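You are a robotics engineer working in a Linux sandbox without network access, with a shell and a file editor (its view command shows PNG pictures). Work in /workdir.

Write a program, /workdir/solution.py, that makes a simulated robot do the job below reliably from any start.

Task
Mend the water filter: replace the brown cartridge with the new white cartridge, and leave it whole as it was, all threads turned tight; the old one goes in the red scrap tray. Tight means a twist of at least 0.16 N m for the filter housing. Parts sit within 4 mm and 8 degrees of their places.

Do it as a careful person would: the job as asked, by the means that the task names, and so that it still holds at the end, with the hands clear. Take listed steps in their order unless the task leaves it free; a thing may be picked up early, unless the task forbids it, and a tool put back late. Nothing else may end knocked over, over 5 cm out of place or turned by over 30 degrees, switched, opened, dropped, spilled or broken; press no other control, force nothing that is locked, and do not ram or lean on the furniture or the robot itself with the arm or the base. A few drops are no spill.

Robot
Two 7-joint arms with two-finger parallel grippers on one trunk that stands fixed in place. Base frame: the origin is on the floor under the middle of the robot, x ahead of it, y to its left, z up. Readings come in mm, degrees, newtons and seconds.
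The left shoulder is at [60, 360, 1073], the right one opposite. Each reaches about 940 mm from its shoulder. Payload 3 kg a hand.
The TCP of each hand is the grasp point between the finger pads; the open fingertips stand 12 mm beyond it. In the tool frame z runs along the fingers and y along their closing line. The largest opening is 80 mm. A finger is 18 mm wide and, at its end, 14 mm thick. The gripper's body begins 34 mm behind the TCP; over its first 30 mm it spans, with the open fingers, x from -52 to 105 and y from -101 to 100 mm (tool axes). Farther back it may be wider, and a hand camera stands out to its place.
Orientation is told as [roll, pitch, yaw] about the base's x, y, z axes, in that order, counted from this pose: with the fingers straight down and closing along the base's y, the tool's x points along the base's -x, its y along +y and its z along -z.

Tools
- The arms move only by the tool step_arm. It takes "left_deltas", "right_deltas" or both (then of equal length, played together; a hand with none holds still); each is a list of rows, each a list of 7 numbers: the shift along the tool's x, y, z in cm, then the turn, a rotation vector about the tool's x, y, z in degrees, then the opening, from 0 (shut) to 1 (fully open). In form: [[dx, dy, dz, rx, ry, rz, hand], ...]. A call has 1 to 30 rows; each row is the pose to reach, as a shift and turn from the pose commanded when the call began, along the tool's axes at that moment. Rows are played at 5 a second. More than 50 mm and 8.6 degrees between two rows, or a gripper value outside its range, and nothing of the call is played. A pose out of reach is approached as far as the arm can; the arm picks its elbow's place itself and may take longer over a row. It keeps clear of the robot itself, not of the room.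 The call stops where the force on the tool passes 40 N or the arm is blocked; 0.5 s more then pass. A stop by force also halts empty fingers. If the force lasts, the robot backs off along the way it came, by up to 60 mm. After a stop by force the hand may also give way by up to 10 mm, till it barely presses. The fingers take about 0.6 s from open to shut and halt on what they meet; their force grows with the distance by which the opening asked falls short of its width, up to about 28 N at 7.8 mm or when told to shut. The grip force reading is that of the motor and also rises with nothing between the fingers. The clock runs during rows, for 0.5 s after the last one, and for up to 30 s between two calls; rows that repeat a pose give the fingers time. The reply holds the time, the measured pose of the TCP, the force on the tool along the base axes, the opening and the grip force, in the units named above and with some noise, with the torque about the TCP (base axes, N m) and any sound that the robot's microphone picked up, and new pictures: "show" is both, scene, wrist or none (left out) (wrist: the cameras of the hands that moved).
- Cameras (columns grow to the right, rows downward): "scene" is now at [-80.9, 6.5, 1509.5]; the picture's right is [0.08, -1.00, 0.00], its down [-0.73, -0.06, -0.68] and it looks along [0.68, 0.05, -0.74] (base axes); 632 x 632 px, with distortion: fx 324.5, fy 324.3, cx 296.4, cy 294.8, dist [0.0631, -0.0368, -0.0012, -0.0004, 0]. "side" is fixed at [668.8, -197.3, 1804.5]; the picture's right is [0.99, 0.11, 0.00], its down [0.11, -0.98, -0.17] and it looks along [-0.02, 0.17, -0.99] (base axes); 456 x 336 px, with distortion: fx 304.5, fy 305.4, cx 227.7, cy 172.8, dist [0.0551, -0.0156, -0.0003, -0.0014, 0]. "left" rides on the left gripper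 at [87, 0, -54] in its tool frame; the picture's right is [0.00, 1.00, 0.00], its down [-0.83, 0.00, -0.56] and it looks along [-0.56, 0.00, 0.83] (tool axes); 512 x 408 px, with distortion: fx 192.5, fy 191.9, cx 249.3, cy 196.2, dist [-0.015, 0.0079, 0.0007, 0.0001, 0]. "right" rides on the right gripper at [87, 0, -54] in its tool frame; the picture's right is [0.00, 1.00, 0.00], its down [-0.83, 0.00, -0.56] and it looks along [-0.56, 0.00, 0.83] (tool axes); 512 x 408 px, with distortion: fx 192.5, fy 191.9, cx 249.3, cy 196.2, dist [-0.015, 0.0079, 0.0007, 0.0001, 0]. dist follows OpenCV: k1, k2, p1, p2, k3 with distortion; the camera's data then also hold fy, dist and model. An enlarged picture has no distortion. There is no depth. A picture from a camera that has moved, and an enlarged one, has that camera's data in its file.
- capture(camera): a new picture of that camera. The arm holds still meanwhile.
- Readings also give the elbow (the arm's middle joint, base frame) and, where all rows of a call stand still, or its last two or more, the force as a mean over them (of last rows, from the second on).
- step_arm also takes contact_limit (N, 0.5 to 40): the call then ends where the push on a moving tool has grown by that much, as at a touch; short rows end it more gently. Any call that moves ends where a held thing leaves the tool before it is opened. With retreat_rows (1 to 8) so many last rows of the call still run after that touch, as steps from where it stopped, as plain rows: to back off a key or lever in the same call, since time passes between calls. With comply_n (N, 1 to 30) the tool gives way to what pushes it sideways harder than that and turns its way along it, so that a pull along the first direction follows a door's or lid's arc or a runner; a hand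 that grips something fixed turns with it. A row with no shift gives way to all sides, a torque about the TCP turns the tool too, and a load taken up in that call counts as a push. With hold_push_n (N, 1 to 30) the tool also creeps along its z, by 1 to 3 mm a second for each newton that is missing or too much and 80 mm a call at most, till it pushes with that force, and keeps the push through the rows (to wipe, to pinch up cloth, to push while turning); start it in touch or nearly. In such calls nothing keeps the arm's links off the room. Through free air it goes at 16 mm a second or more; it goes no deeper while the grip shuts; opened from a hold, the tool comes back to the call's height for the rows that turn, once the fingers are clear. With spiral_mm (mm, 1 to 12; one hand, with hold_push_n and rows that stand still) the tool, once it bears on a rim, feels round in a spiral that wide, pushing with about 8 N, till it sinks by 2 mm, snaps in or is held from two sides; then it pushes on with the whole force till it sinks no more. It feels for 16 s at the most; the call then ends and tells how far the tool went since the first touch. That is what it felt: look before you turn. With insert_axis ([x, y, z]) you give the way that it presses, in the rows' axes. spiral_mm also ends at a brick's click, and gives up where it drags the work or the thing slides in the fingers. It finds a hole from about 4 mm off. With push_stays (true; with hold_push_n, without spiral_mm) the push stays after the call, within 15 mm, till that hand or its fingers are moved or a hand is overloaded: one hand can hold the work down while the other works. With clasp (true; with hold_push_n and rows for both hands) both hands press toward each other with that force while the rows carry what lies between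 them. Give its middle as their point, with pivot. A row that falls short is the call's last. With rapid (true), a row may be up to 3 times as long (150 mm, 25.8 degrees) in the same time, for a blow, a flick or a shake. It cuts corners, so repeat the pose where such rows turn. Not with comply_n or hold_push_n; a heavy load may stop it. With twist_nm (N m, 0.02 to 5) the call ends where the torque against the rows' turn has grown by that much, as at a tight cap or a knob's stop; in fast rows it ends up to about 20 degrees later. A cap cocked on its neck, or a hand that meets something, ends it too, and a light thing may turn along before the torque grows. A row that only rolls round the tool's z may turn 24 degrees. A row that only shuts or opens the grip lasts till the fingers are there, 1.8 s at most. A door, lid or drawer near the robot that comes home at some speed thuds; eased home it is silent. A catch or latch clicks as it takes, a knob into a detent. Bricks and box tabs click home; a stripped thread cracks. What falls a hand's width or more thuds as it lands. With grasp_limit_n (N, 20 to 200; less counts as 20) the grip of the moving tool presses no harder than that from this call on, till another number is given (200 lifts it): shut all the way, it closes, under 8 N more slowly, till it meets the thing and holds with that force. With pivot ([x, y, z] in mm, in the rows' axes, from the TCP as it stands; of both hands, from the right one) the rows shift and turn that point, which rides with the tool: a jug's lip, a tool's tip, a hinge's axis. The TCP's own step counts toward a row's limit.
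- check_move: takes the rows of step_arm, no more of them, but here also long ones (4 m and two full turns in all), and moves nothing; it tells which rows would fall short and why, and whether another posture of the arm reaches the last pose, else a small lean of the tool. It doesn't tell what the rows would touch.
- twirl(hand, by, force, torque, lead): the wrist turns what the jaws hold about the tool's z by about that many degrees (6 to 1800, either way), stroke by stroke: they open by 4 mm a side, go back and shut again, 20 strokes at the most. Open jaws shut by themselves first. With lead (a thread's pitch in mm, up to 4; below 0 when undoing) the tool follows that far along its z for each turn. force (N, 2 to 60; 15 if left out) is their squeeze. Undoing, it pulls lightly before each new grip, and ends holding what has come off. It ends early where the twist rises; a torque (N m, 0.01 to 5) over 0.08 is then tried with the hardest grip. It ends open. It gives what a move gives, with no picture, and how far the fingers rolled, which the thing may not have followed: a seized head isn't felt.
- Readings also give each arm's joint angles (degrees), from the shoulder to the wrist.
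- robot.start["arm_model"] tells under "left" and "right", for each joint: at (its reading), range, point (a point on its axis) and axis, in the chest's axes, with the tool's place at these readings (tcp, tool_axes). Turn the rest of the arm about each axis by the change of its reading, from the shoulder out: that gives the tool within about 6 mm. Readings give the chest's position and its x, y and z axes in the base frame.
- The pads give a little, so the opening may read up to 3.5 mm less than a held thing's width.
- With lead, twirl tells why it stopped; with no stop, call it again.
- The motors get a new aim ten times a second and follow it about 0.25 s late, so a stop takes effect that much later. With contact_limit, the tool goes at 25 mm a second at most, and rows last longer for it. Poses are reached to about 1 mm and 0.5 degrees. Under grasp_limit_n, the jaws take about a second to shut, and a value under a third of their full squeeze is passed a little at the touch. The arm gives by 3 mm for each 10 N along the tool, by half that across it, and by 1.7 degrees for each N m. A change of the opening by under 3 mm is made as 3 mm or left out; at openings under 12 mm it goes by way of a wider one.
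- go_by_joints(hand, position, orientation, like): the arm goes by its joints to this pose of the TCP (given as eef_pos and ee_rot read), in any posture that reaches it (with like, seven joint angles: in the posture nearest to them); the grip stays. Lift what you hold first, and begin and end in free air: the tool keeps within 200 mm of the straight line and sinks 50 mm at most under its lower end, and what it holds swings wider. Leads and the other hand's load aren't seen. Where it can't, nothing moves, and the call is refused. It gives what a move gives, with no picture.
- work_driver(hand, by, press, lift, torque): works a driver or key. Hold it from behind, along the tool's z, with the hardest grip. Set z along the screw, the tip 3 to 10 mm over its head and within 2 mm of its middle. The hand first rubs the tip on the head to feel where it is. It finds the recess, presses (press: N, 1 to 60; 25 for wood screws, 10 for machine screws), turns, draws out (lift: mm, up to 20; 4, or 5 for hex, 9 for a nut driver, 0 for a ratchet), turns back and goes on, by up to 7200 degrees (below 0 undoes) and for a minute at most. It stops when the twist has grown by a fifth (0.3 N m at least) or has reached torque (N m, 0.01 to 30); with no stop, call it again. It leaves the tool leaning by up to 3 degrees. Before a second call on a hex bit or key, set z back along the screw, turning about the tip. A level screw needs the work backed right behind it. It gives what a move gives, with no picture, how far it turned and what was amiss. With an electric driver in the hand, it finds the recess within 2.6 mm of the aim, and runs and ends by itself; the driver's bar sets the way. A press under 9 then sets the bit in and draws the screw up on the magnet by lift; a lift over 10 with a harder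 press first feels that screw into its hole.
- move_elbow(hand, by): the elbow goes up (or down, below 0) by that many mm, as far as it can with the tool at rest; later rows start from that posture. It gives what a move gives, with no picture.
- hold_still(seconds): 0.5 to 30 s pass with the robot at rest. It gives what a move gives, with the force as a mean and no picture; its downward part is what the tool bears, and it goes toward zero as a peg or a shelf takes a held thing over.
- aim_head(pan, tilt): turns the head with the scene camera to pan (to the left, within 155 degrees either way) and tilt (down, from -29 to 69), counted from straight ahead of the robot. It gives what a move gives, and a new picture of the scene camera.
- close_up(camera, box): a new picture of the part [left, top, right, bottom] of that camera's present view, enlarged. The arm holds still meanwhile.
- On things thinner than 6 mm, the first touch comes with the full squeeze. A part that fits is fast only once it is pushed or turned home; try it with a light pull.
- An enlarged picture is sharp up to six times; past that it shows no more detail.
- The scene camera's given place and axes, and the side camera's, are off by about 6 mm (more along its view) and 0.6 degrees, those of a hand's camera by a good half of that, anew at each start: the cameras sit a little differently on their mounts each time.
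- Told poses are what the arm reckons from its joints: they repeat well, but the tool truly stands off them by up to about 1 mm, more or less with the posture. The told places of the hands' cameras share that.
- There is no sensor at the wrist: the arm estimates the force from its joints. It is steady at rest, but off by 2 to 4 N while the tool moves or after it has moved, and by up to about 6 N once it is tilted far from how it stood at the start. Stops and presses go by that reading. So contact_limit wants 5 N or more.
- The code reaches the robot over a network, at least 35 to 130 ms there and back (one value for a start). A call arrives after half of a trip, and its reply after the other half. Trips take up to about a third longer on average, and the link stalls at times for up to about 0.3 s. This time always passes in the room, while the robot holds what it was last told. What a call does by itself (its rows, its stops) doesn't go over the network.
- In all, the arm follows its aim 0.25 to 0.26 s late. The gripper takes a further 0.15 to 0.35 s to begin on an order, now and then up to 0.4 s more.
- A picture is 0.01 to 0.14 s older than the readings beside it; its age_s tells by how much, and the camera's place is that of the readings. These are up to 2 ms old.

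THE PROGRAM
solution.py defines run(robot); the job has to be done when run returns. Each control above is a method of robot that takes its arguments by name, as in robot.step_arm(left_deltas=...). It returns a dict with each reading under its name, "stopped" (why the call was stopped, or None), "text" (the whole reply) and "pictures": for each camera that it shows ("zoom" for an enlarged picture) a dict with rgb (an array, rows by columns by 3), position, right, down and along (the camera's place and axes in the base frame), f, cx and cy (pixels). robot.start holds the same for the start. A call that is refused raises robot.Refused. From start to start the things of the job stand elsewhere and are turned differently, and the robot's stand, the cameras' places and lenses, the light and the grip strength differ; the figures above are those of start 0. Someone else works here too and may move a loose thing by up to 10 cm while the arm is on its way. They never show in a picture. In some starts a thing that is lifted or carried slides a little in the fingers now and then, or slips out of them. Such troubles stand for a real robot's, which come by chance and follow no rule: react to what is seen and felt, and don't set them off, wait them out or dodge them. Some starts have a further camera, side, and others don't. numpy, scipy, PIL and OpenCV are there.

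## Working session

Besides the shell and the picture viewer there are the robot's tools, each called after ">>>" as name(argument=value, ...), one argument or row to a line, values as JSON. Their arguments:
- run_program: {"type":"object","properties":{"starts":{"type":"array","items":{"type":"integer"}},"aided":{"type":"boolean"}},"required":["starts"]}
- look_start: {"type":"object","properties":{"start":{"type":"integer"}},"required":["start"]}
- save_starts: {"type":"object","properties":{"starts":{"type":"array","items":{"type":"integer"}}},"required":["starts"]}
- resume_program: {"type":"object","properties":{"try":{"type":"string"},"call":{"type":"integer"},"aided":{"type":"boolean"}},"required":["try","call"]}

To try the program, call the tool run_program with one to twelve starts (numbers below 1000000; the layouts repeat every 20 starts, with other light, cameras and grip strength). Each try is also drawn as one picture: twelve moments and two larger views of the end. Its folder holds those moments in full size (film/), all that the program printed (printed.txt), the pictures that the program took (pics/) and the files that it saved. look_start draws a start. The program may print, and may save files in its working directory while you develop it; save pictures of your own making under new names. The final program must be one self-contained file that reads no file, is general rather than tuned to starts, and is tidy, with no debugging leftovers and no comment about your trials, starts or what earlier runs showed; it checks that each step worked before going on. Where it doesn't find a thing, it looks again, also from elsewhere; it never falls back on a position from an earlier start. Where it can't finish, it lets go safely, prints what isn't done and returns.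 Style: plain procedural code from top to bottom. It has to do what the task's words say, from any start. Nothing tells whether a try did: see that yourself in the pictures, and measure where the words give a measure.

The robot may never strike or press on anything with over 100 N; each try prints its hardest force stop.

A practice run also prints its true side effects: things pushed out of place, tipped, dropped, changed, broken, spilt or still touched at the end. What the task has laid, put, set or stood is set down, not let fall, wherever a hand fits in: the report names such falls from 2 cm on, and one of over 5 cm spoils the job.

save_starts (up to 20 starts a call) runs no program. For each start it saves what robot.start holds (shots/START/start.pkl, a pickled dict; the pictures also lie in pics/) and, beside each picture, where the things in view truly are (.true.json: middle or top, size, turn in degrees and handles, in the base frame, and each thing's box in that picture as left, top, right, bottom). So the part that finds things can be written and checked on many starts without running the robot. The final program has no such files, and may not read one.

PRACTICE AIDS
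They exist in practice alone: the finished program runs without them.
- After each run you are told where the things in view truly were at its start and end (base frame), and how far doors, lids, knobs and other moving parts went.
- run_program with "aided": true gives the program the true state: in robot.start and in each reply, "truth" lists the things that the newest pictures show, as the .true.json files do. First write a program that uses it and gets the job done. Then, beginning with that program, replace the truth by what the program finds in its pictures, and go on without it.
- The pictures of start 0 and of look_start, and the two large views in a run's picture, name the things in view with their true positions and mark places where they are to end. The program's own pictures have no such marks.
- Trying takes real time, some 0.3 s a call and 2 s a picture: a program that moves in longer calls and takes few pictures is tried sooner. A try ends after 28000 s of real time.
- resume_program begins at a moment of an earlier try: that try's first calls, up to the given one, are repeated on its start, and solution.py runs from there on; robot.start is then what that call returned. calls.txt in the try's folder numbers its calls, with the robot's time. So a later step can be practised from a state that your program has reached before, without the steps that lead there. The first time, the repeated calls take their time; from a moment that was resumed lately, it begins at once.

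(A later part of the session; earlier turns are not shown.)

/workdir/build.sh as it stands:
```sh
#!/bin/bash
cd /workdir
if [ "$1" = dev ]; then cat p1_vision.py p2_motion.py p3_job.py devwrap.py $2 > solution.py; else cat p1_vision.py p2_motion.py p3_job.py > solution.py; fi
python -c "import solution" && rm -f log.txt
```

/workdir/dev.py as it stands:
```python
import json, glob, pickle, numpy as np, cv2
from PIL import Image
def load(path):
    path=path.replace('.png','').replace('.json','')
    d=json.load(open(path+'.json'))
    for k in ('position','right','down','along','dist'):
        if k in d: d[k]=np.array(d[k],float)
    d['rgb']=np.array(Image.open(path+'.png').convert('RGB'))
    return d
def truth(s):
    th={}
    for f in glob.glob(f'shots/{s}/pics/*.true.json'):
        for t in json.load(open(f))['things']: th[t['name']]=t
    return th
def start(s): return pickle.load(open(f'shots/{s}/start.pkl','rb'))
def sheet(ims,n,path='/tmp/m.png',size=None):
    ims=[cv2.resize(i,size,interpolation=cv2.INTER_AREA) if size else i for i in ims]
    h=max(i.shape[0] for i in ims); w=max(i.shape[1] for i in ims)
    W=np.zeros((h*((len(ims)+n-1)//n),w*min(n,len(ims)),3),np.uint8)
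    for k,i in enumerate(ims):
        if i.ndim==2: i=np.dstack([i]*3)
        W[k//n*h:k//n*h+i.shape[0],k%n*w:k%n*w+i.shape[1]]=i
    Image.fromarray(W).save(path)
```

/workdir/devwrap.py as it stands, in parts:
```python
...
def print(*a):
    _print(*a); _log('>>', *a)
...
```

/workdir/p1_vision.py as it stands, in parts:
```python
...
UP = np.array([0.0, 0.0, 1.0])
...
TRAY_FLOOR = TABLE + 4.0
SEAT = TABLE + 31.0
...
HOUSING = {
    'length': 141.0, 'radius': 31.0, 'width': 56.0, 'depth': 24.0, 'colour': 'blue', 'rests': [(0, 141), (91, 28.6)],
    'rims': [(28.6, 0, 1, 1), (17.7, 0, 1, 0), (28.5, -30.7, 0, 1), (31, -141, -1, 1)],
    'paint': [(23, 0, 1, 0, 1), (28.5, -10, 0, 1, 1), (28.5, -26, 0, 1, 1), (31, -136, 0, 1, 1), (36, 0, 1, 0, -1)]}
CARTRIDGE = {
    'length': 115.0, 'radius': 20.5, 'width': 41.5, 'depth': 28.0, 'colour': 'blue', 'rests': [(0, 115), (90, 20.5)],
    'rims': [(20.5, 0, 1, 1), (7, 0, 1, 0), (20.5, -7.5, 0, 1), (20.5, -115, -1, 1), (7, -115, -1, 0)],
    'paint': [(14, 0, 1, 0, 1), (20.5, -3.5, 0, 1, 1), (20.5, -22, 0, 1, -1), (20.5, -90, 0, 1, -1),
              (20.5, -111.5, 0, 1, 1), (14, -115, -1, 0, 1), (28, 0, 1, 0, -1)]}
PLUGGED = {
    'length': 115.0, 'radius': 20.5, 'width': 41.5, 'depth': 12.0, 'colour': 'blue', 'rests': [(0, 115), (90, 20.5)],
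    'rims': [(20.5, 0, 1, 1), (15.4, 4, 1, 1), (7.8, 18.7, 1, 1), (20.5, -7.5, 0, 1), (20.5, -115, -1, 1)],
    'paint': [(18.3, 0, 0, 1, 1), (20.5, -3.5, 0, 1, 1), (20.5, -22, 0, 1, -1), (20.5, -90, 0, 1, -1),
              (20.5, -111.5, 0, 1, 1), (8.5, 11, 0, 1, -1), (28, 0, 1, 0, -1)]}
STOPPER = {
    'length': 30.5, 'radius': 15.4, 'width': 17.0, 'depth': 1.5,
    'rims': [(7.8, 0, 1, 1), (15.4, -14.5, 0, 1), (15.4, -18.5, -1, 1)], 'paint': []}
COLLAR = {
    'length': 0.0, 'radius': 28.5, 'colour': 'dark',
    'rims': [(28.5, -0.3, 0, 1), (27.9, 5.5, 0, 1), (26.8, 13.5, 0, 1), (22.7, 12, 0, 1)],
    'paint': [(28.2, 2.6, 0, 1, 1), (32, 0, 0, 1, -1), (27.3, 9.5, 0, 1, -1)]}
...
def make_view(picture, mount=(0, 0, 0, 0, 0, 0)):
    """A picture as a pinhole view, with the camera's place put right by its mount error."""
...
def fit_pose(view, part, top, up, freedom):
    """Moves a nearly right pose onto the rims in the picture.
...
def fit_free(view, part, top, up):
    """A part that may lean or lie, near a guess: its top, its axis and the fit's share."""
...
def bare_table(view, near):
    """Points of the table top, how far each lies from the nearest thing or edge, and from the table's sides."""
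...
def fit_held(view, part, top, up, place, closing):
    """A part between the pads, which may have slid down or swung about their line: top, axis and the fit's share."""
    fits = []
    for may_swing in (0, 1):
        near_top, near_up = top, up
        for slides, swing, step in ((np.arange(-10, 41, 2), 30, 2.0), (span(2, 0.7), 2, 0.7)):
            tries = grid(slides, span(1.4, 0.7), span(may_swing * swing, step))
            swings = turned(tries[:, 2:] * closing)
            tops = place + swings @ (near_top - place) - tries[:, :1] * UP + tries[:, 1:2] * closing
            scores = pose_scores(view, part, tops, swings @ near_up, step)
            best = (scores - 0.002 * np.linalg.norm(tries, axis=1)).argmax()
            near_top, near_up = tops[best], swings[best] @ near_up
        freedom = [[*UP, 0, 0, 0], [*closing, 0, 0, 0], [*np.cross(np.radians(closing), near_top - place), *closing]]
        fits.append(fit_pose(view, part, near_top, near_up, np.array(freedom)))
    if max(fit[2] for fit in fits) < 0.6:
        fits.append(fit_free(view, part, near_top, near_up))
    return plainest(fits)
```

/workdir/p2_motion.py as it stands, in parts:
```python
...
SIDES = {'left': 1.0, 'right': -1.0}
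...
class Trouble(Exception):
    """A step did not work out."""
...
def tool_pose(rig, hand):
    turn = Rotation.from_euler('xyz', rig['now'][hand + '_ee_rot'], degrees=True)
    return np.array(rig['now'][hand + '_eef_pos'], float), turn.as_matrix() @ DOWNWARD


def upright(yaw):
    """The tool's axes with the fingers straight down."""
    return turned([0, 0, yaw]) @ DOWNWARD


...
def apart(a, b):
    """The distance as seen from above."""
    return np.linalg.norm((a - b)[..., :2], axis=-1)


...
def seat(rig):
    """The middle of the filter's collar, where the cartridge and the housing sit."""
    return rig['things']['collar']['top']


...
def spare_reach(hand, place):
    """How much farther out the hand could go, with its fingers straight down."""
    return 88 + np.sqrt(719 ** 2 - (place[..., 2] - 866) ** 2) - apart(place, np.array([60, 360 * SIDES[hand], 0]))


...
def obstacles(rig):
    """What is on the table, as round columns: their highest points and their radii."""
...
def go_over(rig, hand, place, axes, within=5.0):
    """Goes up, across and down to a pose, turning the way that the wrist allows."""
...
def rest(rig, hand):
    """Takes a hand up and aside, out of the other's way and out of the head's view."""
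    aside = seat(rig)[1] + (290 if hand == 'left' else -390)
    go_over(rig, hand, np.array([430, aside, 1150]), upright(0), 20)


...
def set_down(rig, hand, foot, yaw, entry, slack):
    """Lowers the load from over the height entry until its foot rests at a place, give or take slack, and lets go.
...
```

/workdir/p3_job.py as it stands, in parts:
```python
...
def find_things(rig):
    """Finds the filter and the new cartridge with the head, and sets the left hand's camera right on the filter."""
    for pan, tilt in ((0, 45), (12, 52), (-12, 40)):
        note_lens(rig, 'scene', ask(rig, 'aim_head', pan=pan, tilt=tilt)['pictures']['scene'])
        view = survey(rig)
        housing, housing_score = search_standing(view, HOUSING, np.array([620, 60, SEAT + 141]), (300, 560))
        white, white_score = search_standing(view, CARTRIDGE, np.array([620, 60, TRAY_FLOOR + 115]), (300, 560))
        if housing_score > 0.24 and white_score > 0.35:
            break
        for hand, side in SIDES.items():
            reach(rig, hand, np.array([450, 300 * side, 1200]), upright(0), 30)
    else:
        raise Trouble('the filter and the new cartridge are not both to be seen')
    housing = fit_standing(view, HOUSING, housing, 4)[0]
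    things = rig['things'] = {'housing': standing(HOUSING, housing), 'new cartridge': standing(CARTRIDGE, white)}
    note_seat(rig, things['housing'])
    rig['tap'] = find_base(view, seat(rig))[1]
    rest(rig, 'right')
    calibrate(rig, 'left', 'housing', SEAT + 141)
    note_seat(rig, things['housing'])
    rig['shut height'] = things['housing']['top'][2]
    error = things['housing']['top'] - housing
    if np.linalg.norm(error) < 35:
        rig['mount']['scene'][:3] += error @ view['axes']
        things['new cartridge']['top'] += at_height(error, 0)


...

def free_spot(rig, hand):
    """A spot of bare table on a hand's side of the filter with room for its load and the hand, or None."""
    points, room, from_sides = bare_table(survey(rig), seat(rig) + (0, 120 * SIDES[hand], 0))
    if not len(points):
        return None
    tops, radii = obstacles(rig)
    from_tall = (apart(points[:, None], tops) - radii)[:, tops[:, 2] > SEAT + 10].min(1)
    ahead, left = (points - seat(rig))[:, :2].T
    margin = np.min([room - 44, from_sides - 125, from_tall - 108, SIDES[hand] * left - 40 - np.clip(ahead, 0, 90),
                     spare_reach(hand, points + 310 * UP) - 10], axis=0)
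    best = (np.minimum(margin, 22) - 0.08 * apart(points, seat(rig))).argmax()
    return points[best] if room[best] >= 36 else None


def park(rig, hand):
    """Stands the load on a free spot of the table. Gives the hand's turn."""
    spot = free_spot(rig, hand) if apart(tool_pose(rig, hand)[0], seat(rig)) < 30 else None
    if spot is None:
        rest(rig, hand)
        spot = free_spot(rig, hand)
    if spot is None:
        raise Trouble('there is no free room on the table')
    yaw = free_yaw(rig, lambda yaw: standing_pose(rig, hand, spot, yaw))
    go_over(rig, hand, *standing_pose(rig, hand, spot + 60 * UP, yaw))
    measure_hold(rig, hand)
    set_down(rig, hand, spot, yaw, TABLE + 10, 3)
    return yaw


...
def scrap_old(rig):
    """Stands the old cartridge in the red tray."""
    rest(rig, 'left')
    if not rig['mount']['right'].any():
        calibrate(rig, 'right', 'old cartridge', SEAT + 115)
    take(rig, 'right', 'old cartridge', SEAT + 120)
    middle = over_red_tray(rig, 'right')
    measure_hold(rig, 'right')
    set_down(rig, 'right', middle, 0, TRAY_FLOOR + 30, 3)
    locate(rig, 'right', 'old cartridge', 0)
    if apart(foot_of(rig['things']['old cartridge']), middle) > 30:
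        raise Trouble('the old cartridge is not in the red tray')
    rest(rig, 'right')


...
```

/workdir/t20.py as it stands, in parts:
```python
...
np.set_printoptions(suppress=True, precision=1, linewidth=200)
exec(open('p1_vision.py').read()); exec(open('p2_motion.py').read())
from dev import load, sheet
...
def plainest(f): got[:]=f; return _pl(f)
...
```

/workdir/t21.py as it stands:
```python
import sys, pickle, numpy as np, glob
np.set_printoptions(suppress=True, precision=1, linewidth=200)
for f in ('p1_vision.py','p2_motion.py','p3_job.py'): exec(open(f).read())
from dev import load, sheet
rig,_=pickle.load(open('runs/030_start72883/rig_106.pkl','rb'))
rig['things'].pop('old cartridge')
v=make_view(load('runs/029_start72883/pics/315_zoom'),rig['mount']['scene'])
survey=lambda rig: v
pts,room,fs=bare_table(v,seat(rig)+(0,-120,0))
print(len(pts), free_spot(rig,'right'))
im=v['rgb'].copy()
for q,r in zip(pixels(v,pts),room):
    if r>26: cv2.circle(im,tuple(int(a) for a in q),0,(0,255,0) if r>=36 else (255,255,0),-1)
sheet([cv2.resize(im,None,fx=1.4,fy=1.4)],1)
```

View /tmp/m.png

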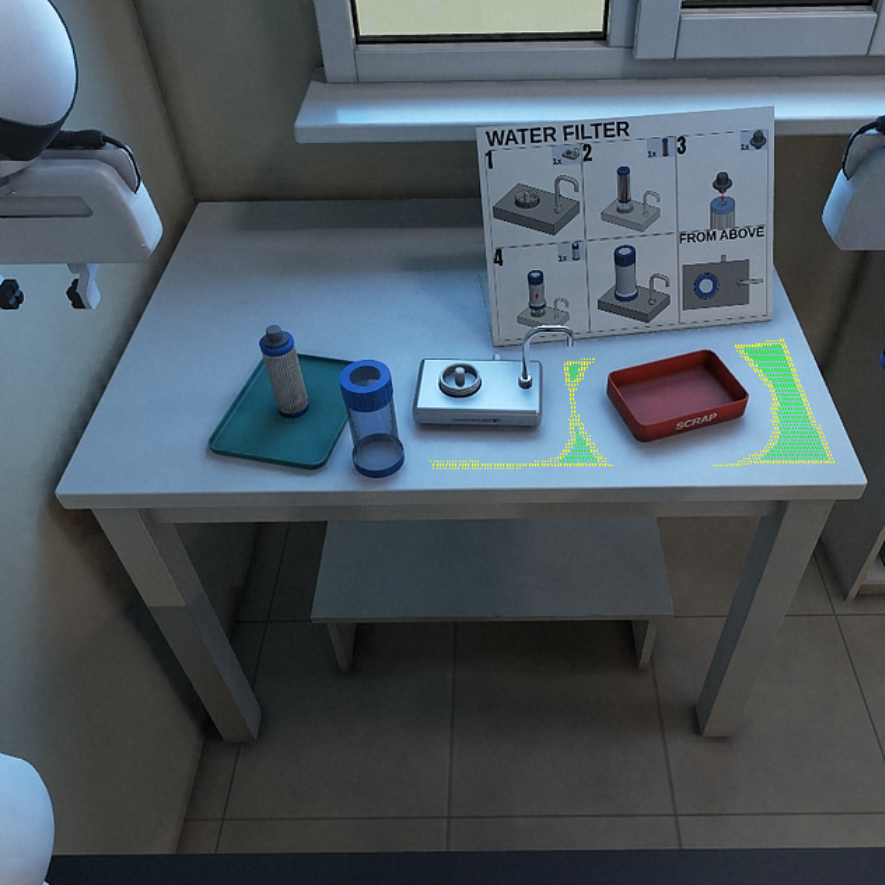

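```bash
cd /workdir && python - <<'E'
s=open('p1_vision.py').read()
old='''    if max(fit[2] for fit in fits) < 0.6:
        fits.append(fit_free(view, part, near_top, near_up))
    return plainest(fits)
'''
new='''    if max(fit[2] for fit in fits) < 0.6:
        fits.append(fit_pose(view, part, *plainest(fits)[:2], 0.7 * np.eye(6)))
    return plainest(fits)
'''
assert old in s; open('p1_vision.py','w').write(s.replace(old,new))
s=open('p2_motion.py').read()
old='''    """Takes a hand up and aside, out of the other's way and out of the head's view."""
    aside = seat(rig)[1] + (290 if hand == 'left' else -390)
    go_over(rig, hand, np.array([430, aside, 1150]), upright(0), 20)
'''
new='''    """Takes a hand up and aside, out of the other's way and the head's view; so far ahead that the elbow stays in."""
    aside = seat(rig)[1] + (290 if hand == 'left' else -390)
    go_over(rig, hand, np.array([560, aside, 1150]), upright(0), 20)
'''
assert old in s; open('p2_motion.py','w').write(s.replace(old,new))
s=open('p3_job.py').read()
for old,new in [("np.array([450, 300 * side, 1200])","np.array([560, 300 * side, 1200])"),
 ("set_down(rig, 'right', middle, 0, TRAY_FLOOR + 30, 3)","set_down(rig, 'right', middle, 0, TRAY_FLOOR + 30, 8)")]:
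    assert old in s; s=s.replace(old,new)
open('p3_job.py','w').write(s)
E
cat t7.py | head -30
cat > t22.py <<'E'
import sys, pickle, numpy as np, glob, json, re, os
np.set_printoptions(suppress=True, precision=1, linewidth=200)
for f in ('p1_vision.py','p2_motion.py','p3_job.py'): exec(open(f).read())
from dev import load
def scenezooms(d):
    out=[]
    for f in sorted(glob.glob(d+'/pics/*_zoom.json')):
        j=json.load(open(f))
        if j['position'][2]>1450: out.append(f)
    return out
for d in sorted(glob.glob('runs/016_*')+glob.glob('runs/020_*')+glob.glob('runs/023_*')+glob.glob('runs/030_*')):
    pk=[pickle.load(open(f,'rb')) for f in sorted(glob.glob(d+'/rig_*.pkl'))]
    pk=[r for r,w in pk if 'stopper' in w]
    if not pk: continue
    rig=pk[0]; h=rig['things'].pop('housing')
    for t in rig['things'].values():
        t['part']=[p for p in (HOUSING,CARTRIDGE,PLUGGED,STOPPER,COLLAR) if all(p.get(k)==t['part'].get(k) for k in ('length','depth'))][0]
    if 'collar' not in rig['things']: continue
    z=scenezooms(d); v=make_view(load(z[4]),rig['mount']['scene']); hand='left'
    points,room,from_sides=bare_table(v,seat(rig)+(0,120,0))
    tops,radii=obstacles(rig)
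    from_tall=(apart(points[:,None],tops)-radii)[:,tops[:,2]>SEAT+10].min(1)
    ahead,left=(points-seat(rig))[:,:2].T
    M=np.array([room-44,from_sides-125,from_tall-108,left-40-np.clip(ahead,0,90),spare_reach(hand,points+310*UP)-10]); m=M.min(0)
    b=(np.minimum(m,22)-0.08*apart(points,seat(rig))).argmax()
    print(d[5:].ljust(16),h['top'][:2].round(),points[b][:2],M[:,b].round(),'max %.0f'%m.max())
E
python t22.py; python t20.py 149_zoom
```

```text
from t1 import *
import sys,re
def mounts(run):
    f=sorted(glob.glob(run+'/rig_*.pkl'))[-1]; return pickle.load(open(f,'rb'))[0]
def toolpose(rig,hand,pic):
    L=rig['lens'][hand]; v=make_view(pic); axes=v['axes']@L['axes'].T; return v['eye']-axes@L['eye'],axes
PARTS=dict(HOUSING=HOUSING,CARTRIDGE=CARTRIDGE,PLUGGED=PLUGGED,STOPPER=STOPPER,COLLAR=COLLAR)
def picmap(run):
    calls=[int(l.split()[0]) for l in open(run+'/calls.txt') if l.split()[-1] in ('close_up','capture','aim_head')]
    files=[f for f in sorted(glob.glob(run+'/pics/*.png'),key=lambda f:int(f.split('/')[-1].split('_')[0])) if '/000_' not in f]
    return dict(zip(calls,files))
def holds(run):
    pm=picmap(run)
    rig=mounts(run)
    for l in open(run+'/log.txt'):
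        m=re.match(r'\[(\d+)\]\s+hold (\w+)',l)
        if m:
            n=int(m[1]); part=PARTS[m[2]]; hand='right' if m[2]=='CARTRIDGE' else 'left'
            pic=load(pm[n]); place,axes=toolpose(rig,hand,pic)
            yield n,m[2],part,make_view(pic,rig['mount'][hand]),place,axes
if __name__=='__main__':
    ims=[]
    for n,name,part,v,place,axes in holds(sys.argv[1]):
        top,up,sh=fit_held(v,part,place+part['depth']*UP,UP,place,axes[:,1])
        print(n,name,(top-place)@axes,np.degrees(up@axes)[:2],'%.2f'%sh)
        if n in map(int,sys.argv[2:]): ims.append(draw(v,part,top,up,scale=1.3))
    sheet(ims,3)
016_start1       [619. 104.] [618. 104.] [ -0. 261.   8.  49. 156.] max 8
016_start3       [622. 152.] [622. 152.] [  4. 265.   9.  59. 171.] max 4
016_start34      [634. 184.] [634. 184.] [ 14. 293.  16.  90. 170.] max 14
016_start37      [634. 159.] [634. 160.] [ 10. 105.  10.  73. 162.] max 10
016_start6       [497. 203.] [498. 204.] [ 25. 265.  22. 108. 305.] max 32
016_start9       [811. 240.] [810. 240.] [11. 17. 54. 45. 11.] max 11
020_start40      [582. 412.] [582. 412.] [ 16.  17.  40. 348. 246.] max 16
020_start41      [618. 107.] [618. 108.] [  1. 261.  10.  53. 158.] max 9
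020_start42      [574.  28.] [574.  28.] [  4. 329.   5.  37. 158.] max 4
020_start43      [622. 152.] [622. 152.] [  2. 265.   9.  60. 171.] max 2
020_start44      [746. 168.] [746. 168.] [23. 25. 60. 45. 58.] max 38
020_start45      [573. 195.] [574. 196.] [  8. 277.  12.  70. 231.] max 13
020_start46      [495. 204.] [494. 204.] [ 23. 257.  24. 108. 309.] max 34
020_start47      [541. 496.] [542. 496.] [ 22.  21.  42. 313. 270.] max 21
020_start48      [530. 168.] [530. 168.] [ 15.  49.  17.  83. 263.] max 23
020_start49      [809. 236.] [810. 236.] [10.  9. 53. 42. 10.] max 9
020_start50      [675. 160.] [674. 160.] [ 25.  25.  71.  46. 125.] max 45
020_start51      [714. 357.] [714. 356.] [ 10.  13.  22. 306. 116.] max 10
023_start0       [587. 407.] [586. 408.] [ 16.  17.  36. 345. 242.] max 16
023_start10      [677. 161.] [678. 160.] [ 23.  25.  69.  46. 121.] max 40
023_start11      [690. 356.] [690. 356.] [ 10.   9.  26. 306. 140.] max 9
023_start12      [489. 196.] [490. 196.] [ 18. 281.  20.  99. 310.] max 26
023_start16      [782. 212.] [782. 212.] [22. 53. 66. 24. 33.] max 24
023_start17      [627. 164.] [626. 164.] [ 12. 261.  19.  76. 171.] max 12
023_start2       [579.  32.] [578.  32.] [  2. 329.   4.  42. 157.] max 8
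023_start3       [622. 151.] [622. 152.] [  4. 265.   9.  59. 171.] max 4
023_start4       [746. 172.] [746. 172.] [23. 25. 60. 48. 59.] max 40
023_start5       [578. 196.] [578. 196.] [  8. 269.   9.  69. 227.] max 9
023_start7       [550. 497.] [550. 496.] [ 18.  17.  41. 313. 262.] max 17
023_start8       [535. 173.] [534. 172.] [ 16.  45.  17.  85. 260.] max 22
030_start54641   [623. 104.] [834. 132.] [-30. -35.  -4. -12. -37.] max -37
030_start72883   [622. 148.] [622. 148.] [  4. 261.   7.  56. 170.] max 4
029_start72883/pics/157_zoom [ -0.2   0.8 -26.9] [-0.5 -0. ] 0.58 score 0.31
029_start72883/pics/157_zoom [ -0.2   0.8 -26.9] [-0.5 -0. ] 0.58 score 0.31
029_start72883/pics/157_zoom [ -1.4   0.8 -26.7] [0.  0.2] 0.69 score 0.43
030_start72883/pics/149_zoom [  0.2   0.8 -27.4] [ 0.3 -0. ] 0.59 score 0.36
030_start72883/pics/149_zoom [  0.2   0.7 -27.5] [ 0.4 -0. ] 0.63 score 0.36
```

```bash
cd /workdir && python - <<'E'
s=open('p3_job.py').read()
a=s.index("def free_spot(rig, hand):"); b=s.index("    if spot is None:\n        raise Trouble('there is no free room")
new='''def free_spot(rig, hand, lack):
    """A spot of bare table on a hand's side of the filter where the hand lacks no more room than this, or None."""
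    points, room, from_sides = bare_table(survey(rig), seat(rig) + (0, 120 * SIDES[hand], 0))
    tops, radii = obstacles(rig)
    from_tall = (apart(points[:, None], tops) - radii)[:, tops[:, 2] > SEAT + 10].min(1)
    ahead, left = (points - seat(rig))[:, :2].T
    margin = np.min([room - 44, from_sides - 125, from_tall - 108, SIDES[hand] * left - 40 - np.clip(ahead, 0, 90),
                     spare_reach(hand, points + 310 * UP) - 10], axis=0)
    worth = np.minimum(margin, 22) - 0.08 * apart(points, seat(rig))
    good = (room > rig['held'][hand]['part']['radius'] + 5) & (margin > -lack)
    return points[good][worth[good].argmax()] if good.any() else None


def park(rig, hand):
    """Stands the load on a free spot of the table. Gives the hand's turn."""
    spot = free_spot(rig, hand, 8) if apart(tool_pose(rig, hand)[0], seat(rig)) < 30 else None
    if spot is None:
        rest(rig, hand)
        spot = free_spot(rig, hand, 35)
'''
open('p3_job.py','w').write(s[:a]+new+s[b:])
E
sed -i "s/print(len(pts), free_spot(rig,'right'))/rig['held']['right']={'part':CARTRIDGE}; print(len(pts), seat(rig), free_spot(rig,'right',8), free_spot(rig,'right',35)); _b=bare_table; bare_table=lambda v,n:(pts[:0],room[:0],fs[:0]); print(free_spot(rig,'right',8))/" t21.py && python t21.py && ./build.sh dev && awk 'length>120' p1_vision.py p2_motion.py p3_job.py
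```

```text
3012 [728.1  52.8 781. ] None [606.  -4. 750.]
None
```

```bash
cd /workdir && python - <<'E'
s=open('p3_job.py').read()
s=s.replace("good = (room > rig['held'][hand]['part']['radius'] + 5) & (margin > -lack)","good = (room >= 36) & (margin > -lack)")
open('p3_job.py','w').write(s)
E
python t21.py && ./build.sh dev
```

```text
3012 [728.1  52.8 781. ] None [ 614. -124.  750.]
None
```

>>> run_program(
  starts=[54641,72883,10,7,2,9],
  aided=true,
)

```text
start 54641: the program ran to its end; ended at 380 s after 271 calls; force stops 0; side effects: none; picture: runs/031_start54641/film.png
truly, at the start (base frame, mm): water filter base middle [734.0, -31.0, 815.0], turned -98.0 degrees; white cartridge middle [754.0, 229.0, 811.0], turned -80.0 degrees; cartridge stopper middle [732.0, 14.0, 899.0], turned -98.0 degrees; filter housing middle [732.0, 14.0, 852.0], turned -98.0 degrees; brown cartridge middle [732.0, 14.0, 838.0], turned -98.0 degrees; filter scrap top [724.0, -345.0, 754.0], turned -106.0 degrees; red scrap tray middle [724.0, -345.0, 767.0], turned -106.0 degrees
truly, at the end (base frame, mm): water filter base middle [736.0, -30.0, 815.0], turned -99.0 degrees; white cartridge middle [734.0, 15.0, 838.0], turned -65.0 degrees; cartridge stopper middle [734.0, 15.0, 899.0], turned -99.0 degrees; filter housing middle [734.0, 16.0, 852.0], turned -2.0 degrees; brown cartridge middle [722.0, -345.0, 811.0], turned -128.0 degrees; filter scrap top [725.0, -345.0, 754.0], turned -106.0 degrees; red scrap tray middle [725.0, -345.0, 767.0], turned -106.0 degrees; teal tray middle [754.0, 229.0, 756.0], turned -80.0 degrees
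The housing is tight, at a twist of about 0.43 N m.
The filter is mended.

start 72883: the program ran to its end; ended at 345 s after 271 calls; force stops 0; side effects: none; picture: runs/031_start72883/film.png
truly, at the start (base frame, mm): water filter base middle [735.0, 7.0, 815.0], turned -93.0 degrees; white cartridge middle [714.0, 277.0, 811.0], turned -103.0 degrees; cartridge stopper middle [729.0, 52.0, 899.0], turned -93.0 degrees; filter housing middle [729.0, 52.0, 852.0], turned -93.0 degrees; brown cartridge middle [729.0, 52.0, 838.0], turned -93.0 degrees; filter scrap top [707.0, -237.0, 754.0], turned -71.0 degrees; teal tray middle [714.0, 277.0, 756.0], turned -103.0 degrees; red scrap tray middle [707.0, -237.0, 767.0], turned -71.0 degrees; water filter leaflet middle [959.0, -188.0, 883.0], turned -83.0 degrees
truly, at the end (base frame, mm): water filter base middle [736.0, 8.0, 815.0], turned -94.0 degrees; white cartridge middle [731.0, 53.0, 838.0], turned -74.0 degrees; cartridge stopper middle [731.0, 53.0, 899.0], turned -63.0 degrees; filter housing middle [731.0, 53.0, 852.0], turned 1.0 degrees; brown cartridge middle [705.0, -238.0, 811.0], turned -62.0 degrees; filter scrap top [708.0, -237.0, 754.0], turned -71.0 degrees; red scrap tray middle [708.0, -237.0, 767.0], turned -71.0 degrees; teal tray middle [714.0, 277.0, 756.0], turned -103.0 degrees
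The housing is tight, at a twist of about 0.78 N m.
The filter is mended.

start 10: the program ran to its end; ended at 354 s after 269 calls; force stops 0; side effects: none; picture: runs/031_start10/film.png
truly, at the start (base frame, mm): water filter base middle [450.0, -56.0, 815.0], turned -73.0 degrees; white cartridge middle [507.0, 262.0, 811.0], turned -98.0 degrees; cartridge stopper middle [428.0, -16.0, 899.0], turned -73.0 degrees; filter housing middle [428.0, -16.0, 852.0], turned -73.0 degrees; brown cartridge middle [428.0, -16.0, 838.0], turned -73.0 degrees; filter scrap top [462.0, -304.0, 754.0], turned -90.0 degrees; water filter leaflet middle [701.0, -232.0, 883.0], turned -88.0 degrees; red scrap tray middle [462.0, -304.0, 767.0], turned -90.0 degrees; teal tray middle [507.0, 262.0, 756.0], turned -98.0 degrees
truly, at the end (base frame, mm): water filter base middle [452.0, -52.0, 815.0], turned -72.0 degrees; white cartridge middle [430.0, -12.0, 838.0], turned -97.0 degrees; cartridge stopper middle [430.0, -12.0, 899.0], turned -57.0 degrees; filter housing middle [430.0, -13.0, 852.0], turned 23.0 degrees; brown cartridge middle [463.0, -303.0, 811.0], turned -42.0 degrees; filter scrap top [463.0, -303.0, 754.0], turned -90.0 degrees; water filter leaflet middle [701.0, -232.0, 883.0], turned -88.0 degrees; teal tray middle [507.0, 262.0, 756.0], turned -98.0 degrees; red scrap tray middle [463.0, -303.0, 767.0], turned -90.0 degrees
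The housing is tight, at a twist of about 0.69 N m.
The filter is mended.

start 7: the program ran to its end; ended at 382 s after 286 calls; force stops 0; side effects: none; picture: runs/031_start7/film.png
truly, at the start (base frame, mm): water filter base middle [633.0, 103.0, 815.0], turned -74.0 degrees; white cartridge middle [635.0, 354.0, 811.0], turned -74.0 degrees; cartridge stopper middle [612.0, 144.0, 899.0], turned -74.0 degrees; filter housing middle [612.0, 144.0, 852.0], turned -74.0 degrees; brown cartridge middle [612.0, 144.0, 838.0], turned -74.0 degrees; filter scrap top [610.0, -193.0, 754.0], turned -76.0 degrees; water filter leaflet middle [897.0, -104.0, 883.0], turned -81.0 degrees; teal tray middle [635.0, 354.0, 756.0], turned -74.0 degrees; red scrap tray middle [610.0, -193.0, 767.0], turned -76.0 degrees
truly, at the end (base frame, mm): water filter base middle [633.0, 104.0, 815.0], turned -75.0 degrees; white cartridge middle [613.0, 145.0, 838.0], turned -90.0 degrees; cartridge stopper middle [613.0, 145.0, 899.0], turned -57.0 degrees; filter housing middle [613.0, 145.0, 852.0], turned -169.0 degrees; brown cartridge middle [608.0, -194.0, 811.0], turned -48.0 degrees; filter scrap top [610.0, -193.0, 754.0], turned -76.0 degrees; red scrap tray middle [610.0, -193.0, 767.0], turned -76.0 degrees; teal tray middle [635.0, 354.0, 756.0], turned -74.0 degrees
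Could not take the housing off: the housing slipped out.
The housing is tight, at a twist of about 0.45 N m.
The filter is mended.

start 2: the program ran to its end; ended at 367 s after 274 calls; force stops 0; side effects: none; picture: runs/031_start2/film.png
truly, at the start (base frame, mm): water filter base middle [676.0, -76.0, 815.0], turned -156.0 degrees; white cartridge middle [696.0, 169.0, 811.0], turned -78.0 degrees; cartridge stopper middle [713.0, -50.0, 899.0], turned -156.0 degrees; filter housing middle [713.0, -50.0, 852.0], turned -156.0 degrees; brown cartridge middle [713.0, -50.0, 838.0], turned -156.0 degrees; filter scrap top [671.0, -323.0, 754.0], turned -66.0 degrees; teal tray middle [696.0, 169.0, 756.0], turned -78.0 degrees; red scrap tray middle [671.0, -323.0, 767.0], turned -66.0 degrees
truly, at the end (base frame, mm): water filter base middle [676.0, -75.0, 815.0], turned -156.0 degrees; white cartridge middle [714.0, -48.0, 838.0], turned -61.0 degrees; cartridge stopper middle [714.0, -49.0, 899.0], turned -154.0 degrees; filter housing middle [713.0, -49.0, 852.0], turned -62.0 degrees; brown cartridge middle [671.0, -322.0, 811.0], turned -155.0 degrees; filter scrap top [671.0, -323.0, 754.0], turned -66.0 degrees; red scrap tray middle [671.0, -323.0, 767.0], turned -66.0 degrees; teal tray middle [696.0, 169.0, 756.0], turned -78.0 degrees
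The housing is tight, at a twist of about 0.36 N m.
The filter is mended.

start 9: the program ran to its end; ended at 352 s after 265 calls; force stops 0; side effects: none; picture: runs/031_start9/film.png
truly, at the start (base frame, mm): water filter base middle [669.0, 36.0, 815.0], turned -50.0 degrees; white cartridge middle [655.0, 330.0, 811.0], turned -102.0 degrees; cartridge stopper middle [633.0, 65.0, 899.0], turned -50.0 degrees; filter housing middle [633.0, 65.0, 852.0], turned -50.0 degrees; brown cartridge middle [633.0, 65.0, 838.0], turned -50.0 degrees; filter scrap top [667.0, -205.0, 754.0], turned -92.0 degrees; teal tray middle [655.0, 330.0, 756.0], turned -102.0 degrees; red scrap tray middle [667.0, -205.0, 767.0], turned -92.0 degrees
truly, at the end (base frame, mm): water filter base middle [669.0, 37.0, 815.0], turned -50.0 degrees; white cartridge middle [634.0, 65.0, 838.0], turned -102.0 degrees; cartridge stopper middle [634.0, 65.0, 899.0], turned -50.0 degrees; filter housing middle [634.0, 65.0, 852.0], turned 43.0 degrees; brown cartridge middle [664.0, -204.0, 811.0], turned -50.0 degrees; filter scrap top [668.0, -205.0, 754.0], turned -92.0 degrees; teal tray middle [655.0, 330.0, 756.0], turned -102.0 degrees; red scrap tray middle [668.0, -205.0, 767.0], turned -92.0 degrees
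The housing is tight, at a twist of about 0.67 N m.
The filter is mended.
```

```bash
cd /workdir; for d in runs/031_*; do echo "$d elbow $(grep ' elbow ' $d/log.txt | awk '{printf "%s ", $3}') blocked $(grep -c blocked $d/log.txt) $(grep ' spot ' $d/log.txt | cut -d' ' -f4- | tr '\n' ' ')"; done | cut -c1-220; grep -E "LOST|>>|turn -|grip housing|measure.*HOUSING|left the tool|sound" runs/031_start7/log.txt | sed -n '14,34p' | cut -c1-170
```

```text
runs/031_start10 elbow 327.9 310.0 351.0 363.0 348.0 310.0 293.0 353.9  blocked 0 spot [682. 164. 750.] 
runs/031_start2 elbow 329.1 282.0 297.9 353.1 301.2 285.0 235.1 353.0  blocked 0 spot [578.  32. 750.] 
runs/031_start54641 elbow 345.8 366.9 313.0 359.0 316.0 301.1 268.0 359.0  blocked 0 spot None spot [622. 108. 750.] 
runs/031_start7 elbow 360.1 332.1 386.9 378.0 384.9 338.0 385.0 330.9 369.0  blocked 0 spot [550. 496. 750.] 
runs/031_start72883 elbow 348.0 315.1 341.9 358.1 342.1 316.0 292.8 361.1  blocked 0 spot [622. 152. 750.] 
runs/031_start9 elbow 355.9 318.0 346.9 363.9 349.1 320.1 315.0 361.0  blocked 0 spot [810. 244. 750.] 
[52]   grip housing 76.7 55.4 [612.5, 143.5, 904.0] [1.3, 1.1, 0.0]
[53]   turn -168 went -168.0 Tz -0.02 [0.1, 0.9, -0.2]
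[57]   grip housing 85.2 56.0 [612.6, 143.5, 905.5] [-1.3, 2.7, 1.8]
[58]   turn -168 went -167.9 Tz -0.05 [1.9, 4.3, 0.1]
[64]   grip housing 94.8 55.0 [612.2, 142.9, 907.2] [1.6, 2.1, -0.1]
[65]   turn -168 went -167.9 Tz -0.10 [2.4, 1.5, -1.0]
[67]   stop 101.1 stopped in row 5 (left hand): the held thing left the tool; the commanded pose i
[71]   LOST state [('white car', [635.0, 354.0, 811.0], 0), ('cartridge', [612.0, 144.0, 899.0], 0), ('filter ho', [613.0, 144.0, 861.0], 0), ('brown car', [612.0, 144.0,
[71] >> Could not take the housing off: the housing slipped out.
[76]   measure True HOUSING [612.8 143.2 931.4] lean 0 err [-0.2 -0.8]
[80]   grip housing 116.8 55.4 [613.2, 143.8, 907.4] [1.2, 5.2, 0.4]
[87]   grip housing 125.5 56.0 [613.0, 142.4, 906.9] [0.8, 1.5, -0.7]
[88]   turn -168 went -168.4 Tz -0.06 [2.2, 4.9, -0.1]
[103]   measure True HOUSING [550.2 495.8 890.9] lean 0 err [ 1.2 -1.2]
[187]   measure True HOUSING [550.3 496.  890.4] lean 0 err [ 1.3 -1. ]
[192]   grip housing 259.3 56.0 [550.5, 495.5, 866.1] [2.0, 3.8, -0.2]
[208]   measure True HOUSING [613.1 143.3 930.9] lean 0 err [ 0.1 -0.7]
[211]   grip housing 289.0 56.0 [613.0, 144.0, 906.3] [0.7, 3.0, 0.5]
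[217]   grip housing 298.9 55.0 [612.7, 143.5, 905.4] [1.6, 1.3, -0.9]
[223]   grip housing 308.6 56.0 [612.7, 143.5, 903.7] [-3.6, 3.1, 1.3]
[231]   grip housing 320.6 55.0 [613.3, 144.0, 903.2] [0.0, 4.0, 1.8]
```

View /workdir/runs/031_start10/film.png

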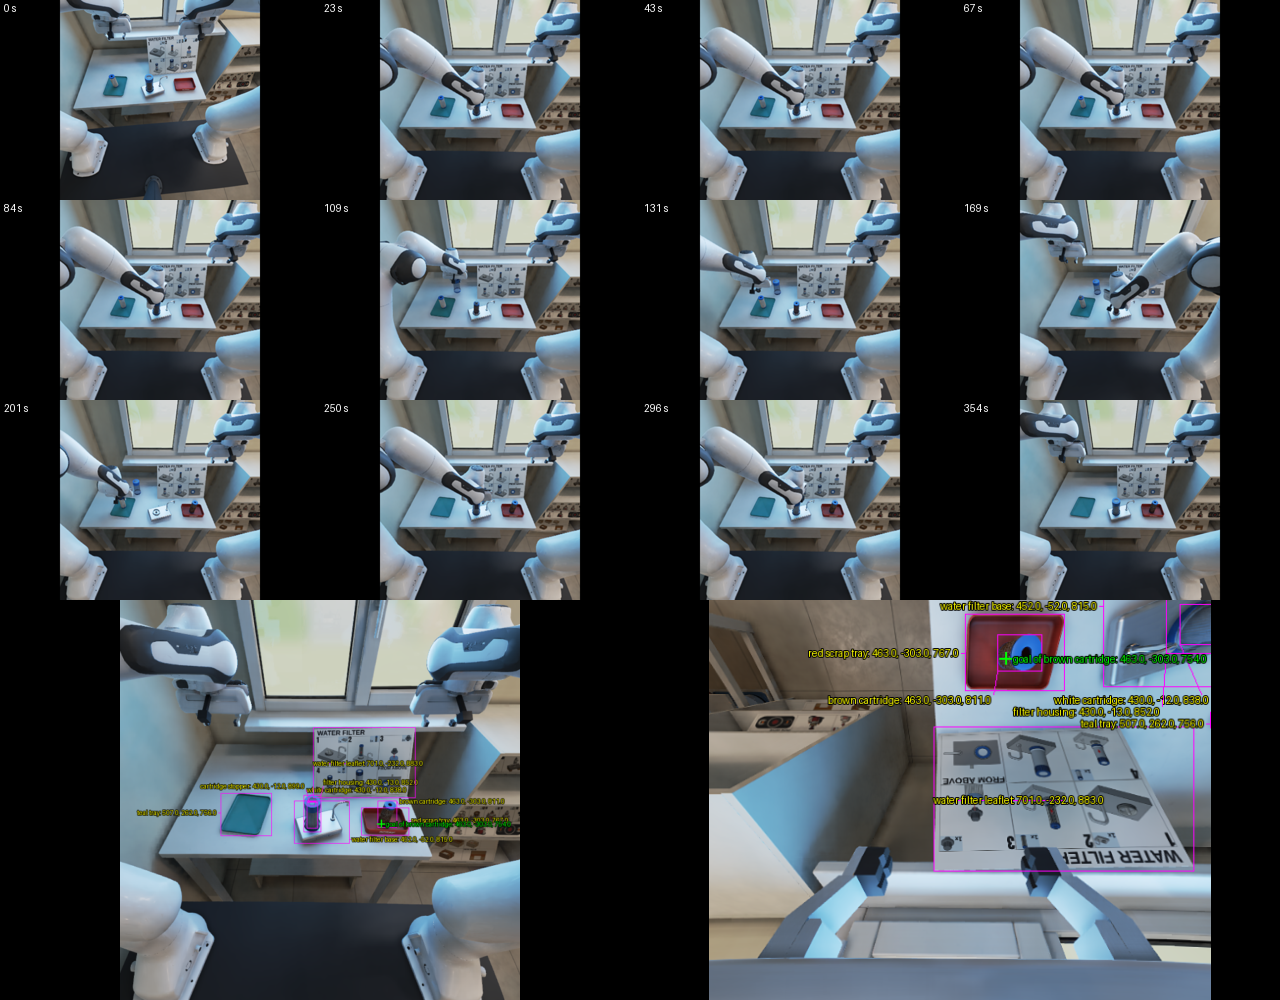

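```bash
cd /workdir && ./build.sh && cp solution.py final_v2.py && grep -c "_LOG\|pickle" solution.py
```

```text
0
```

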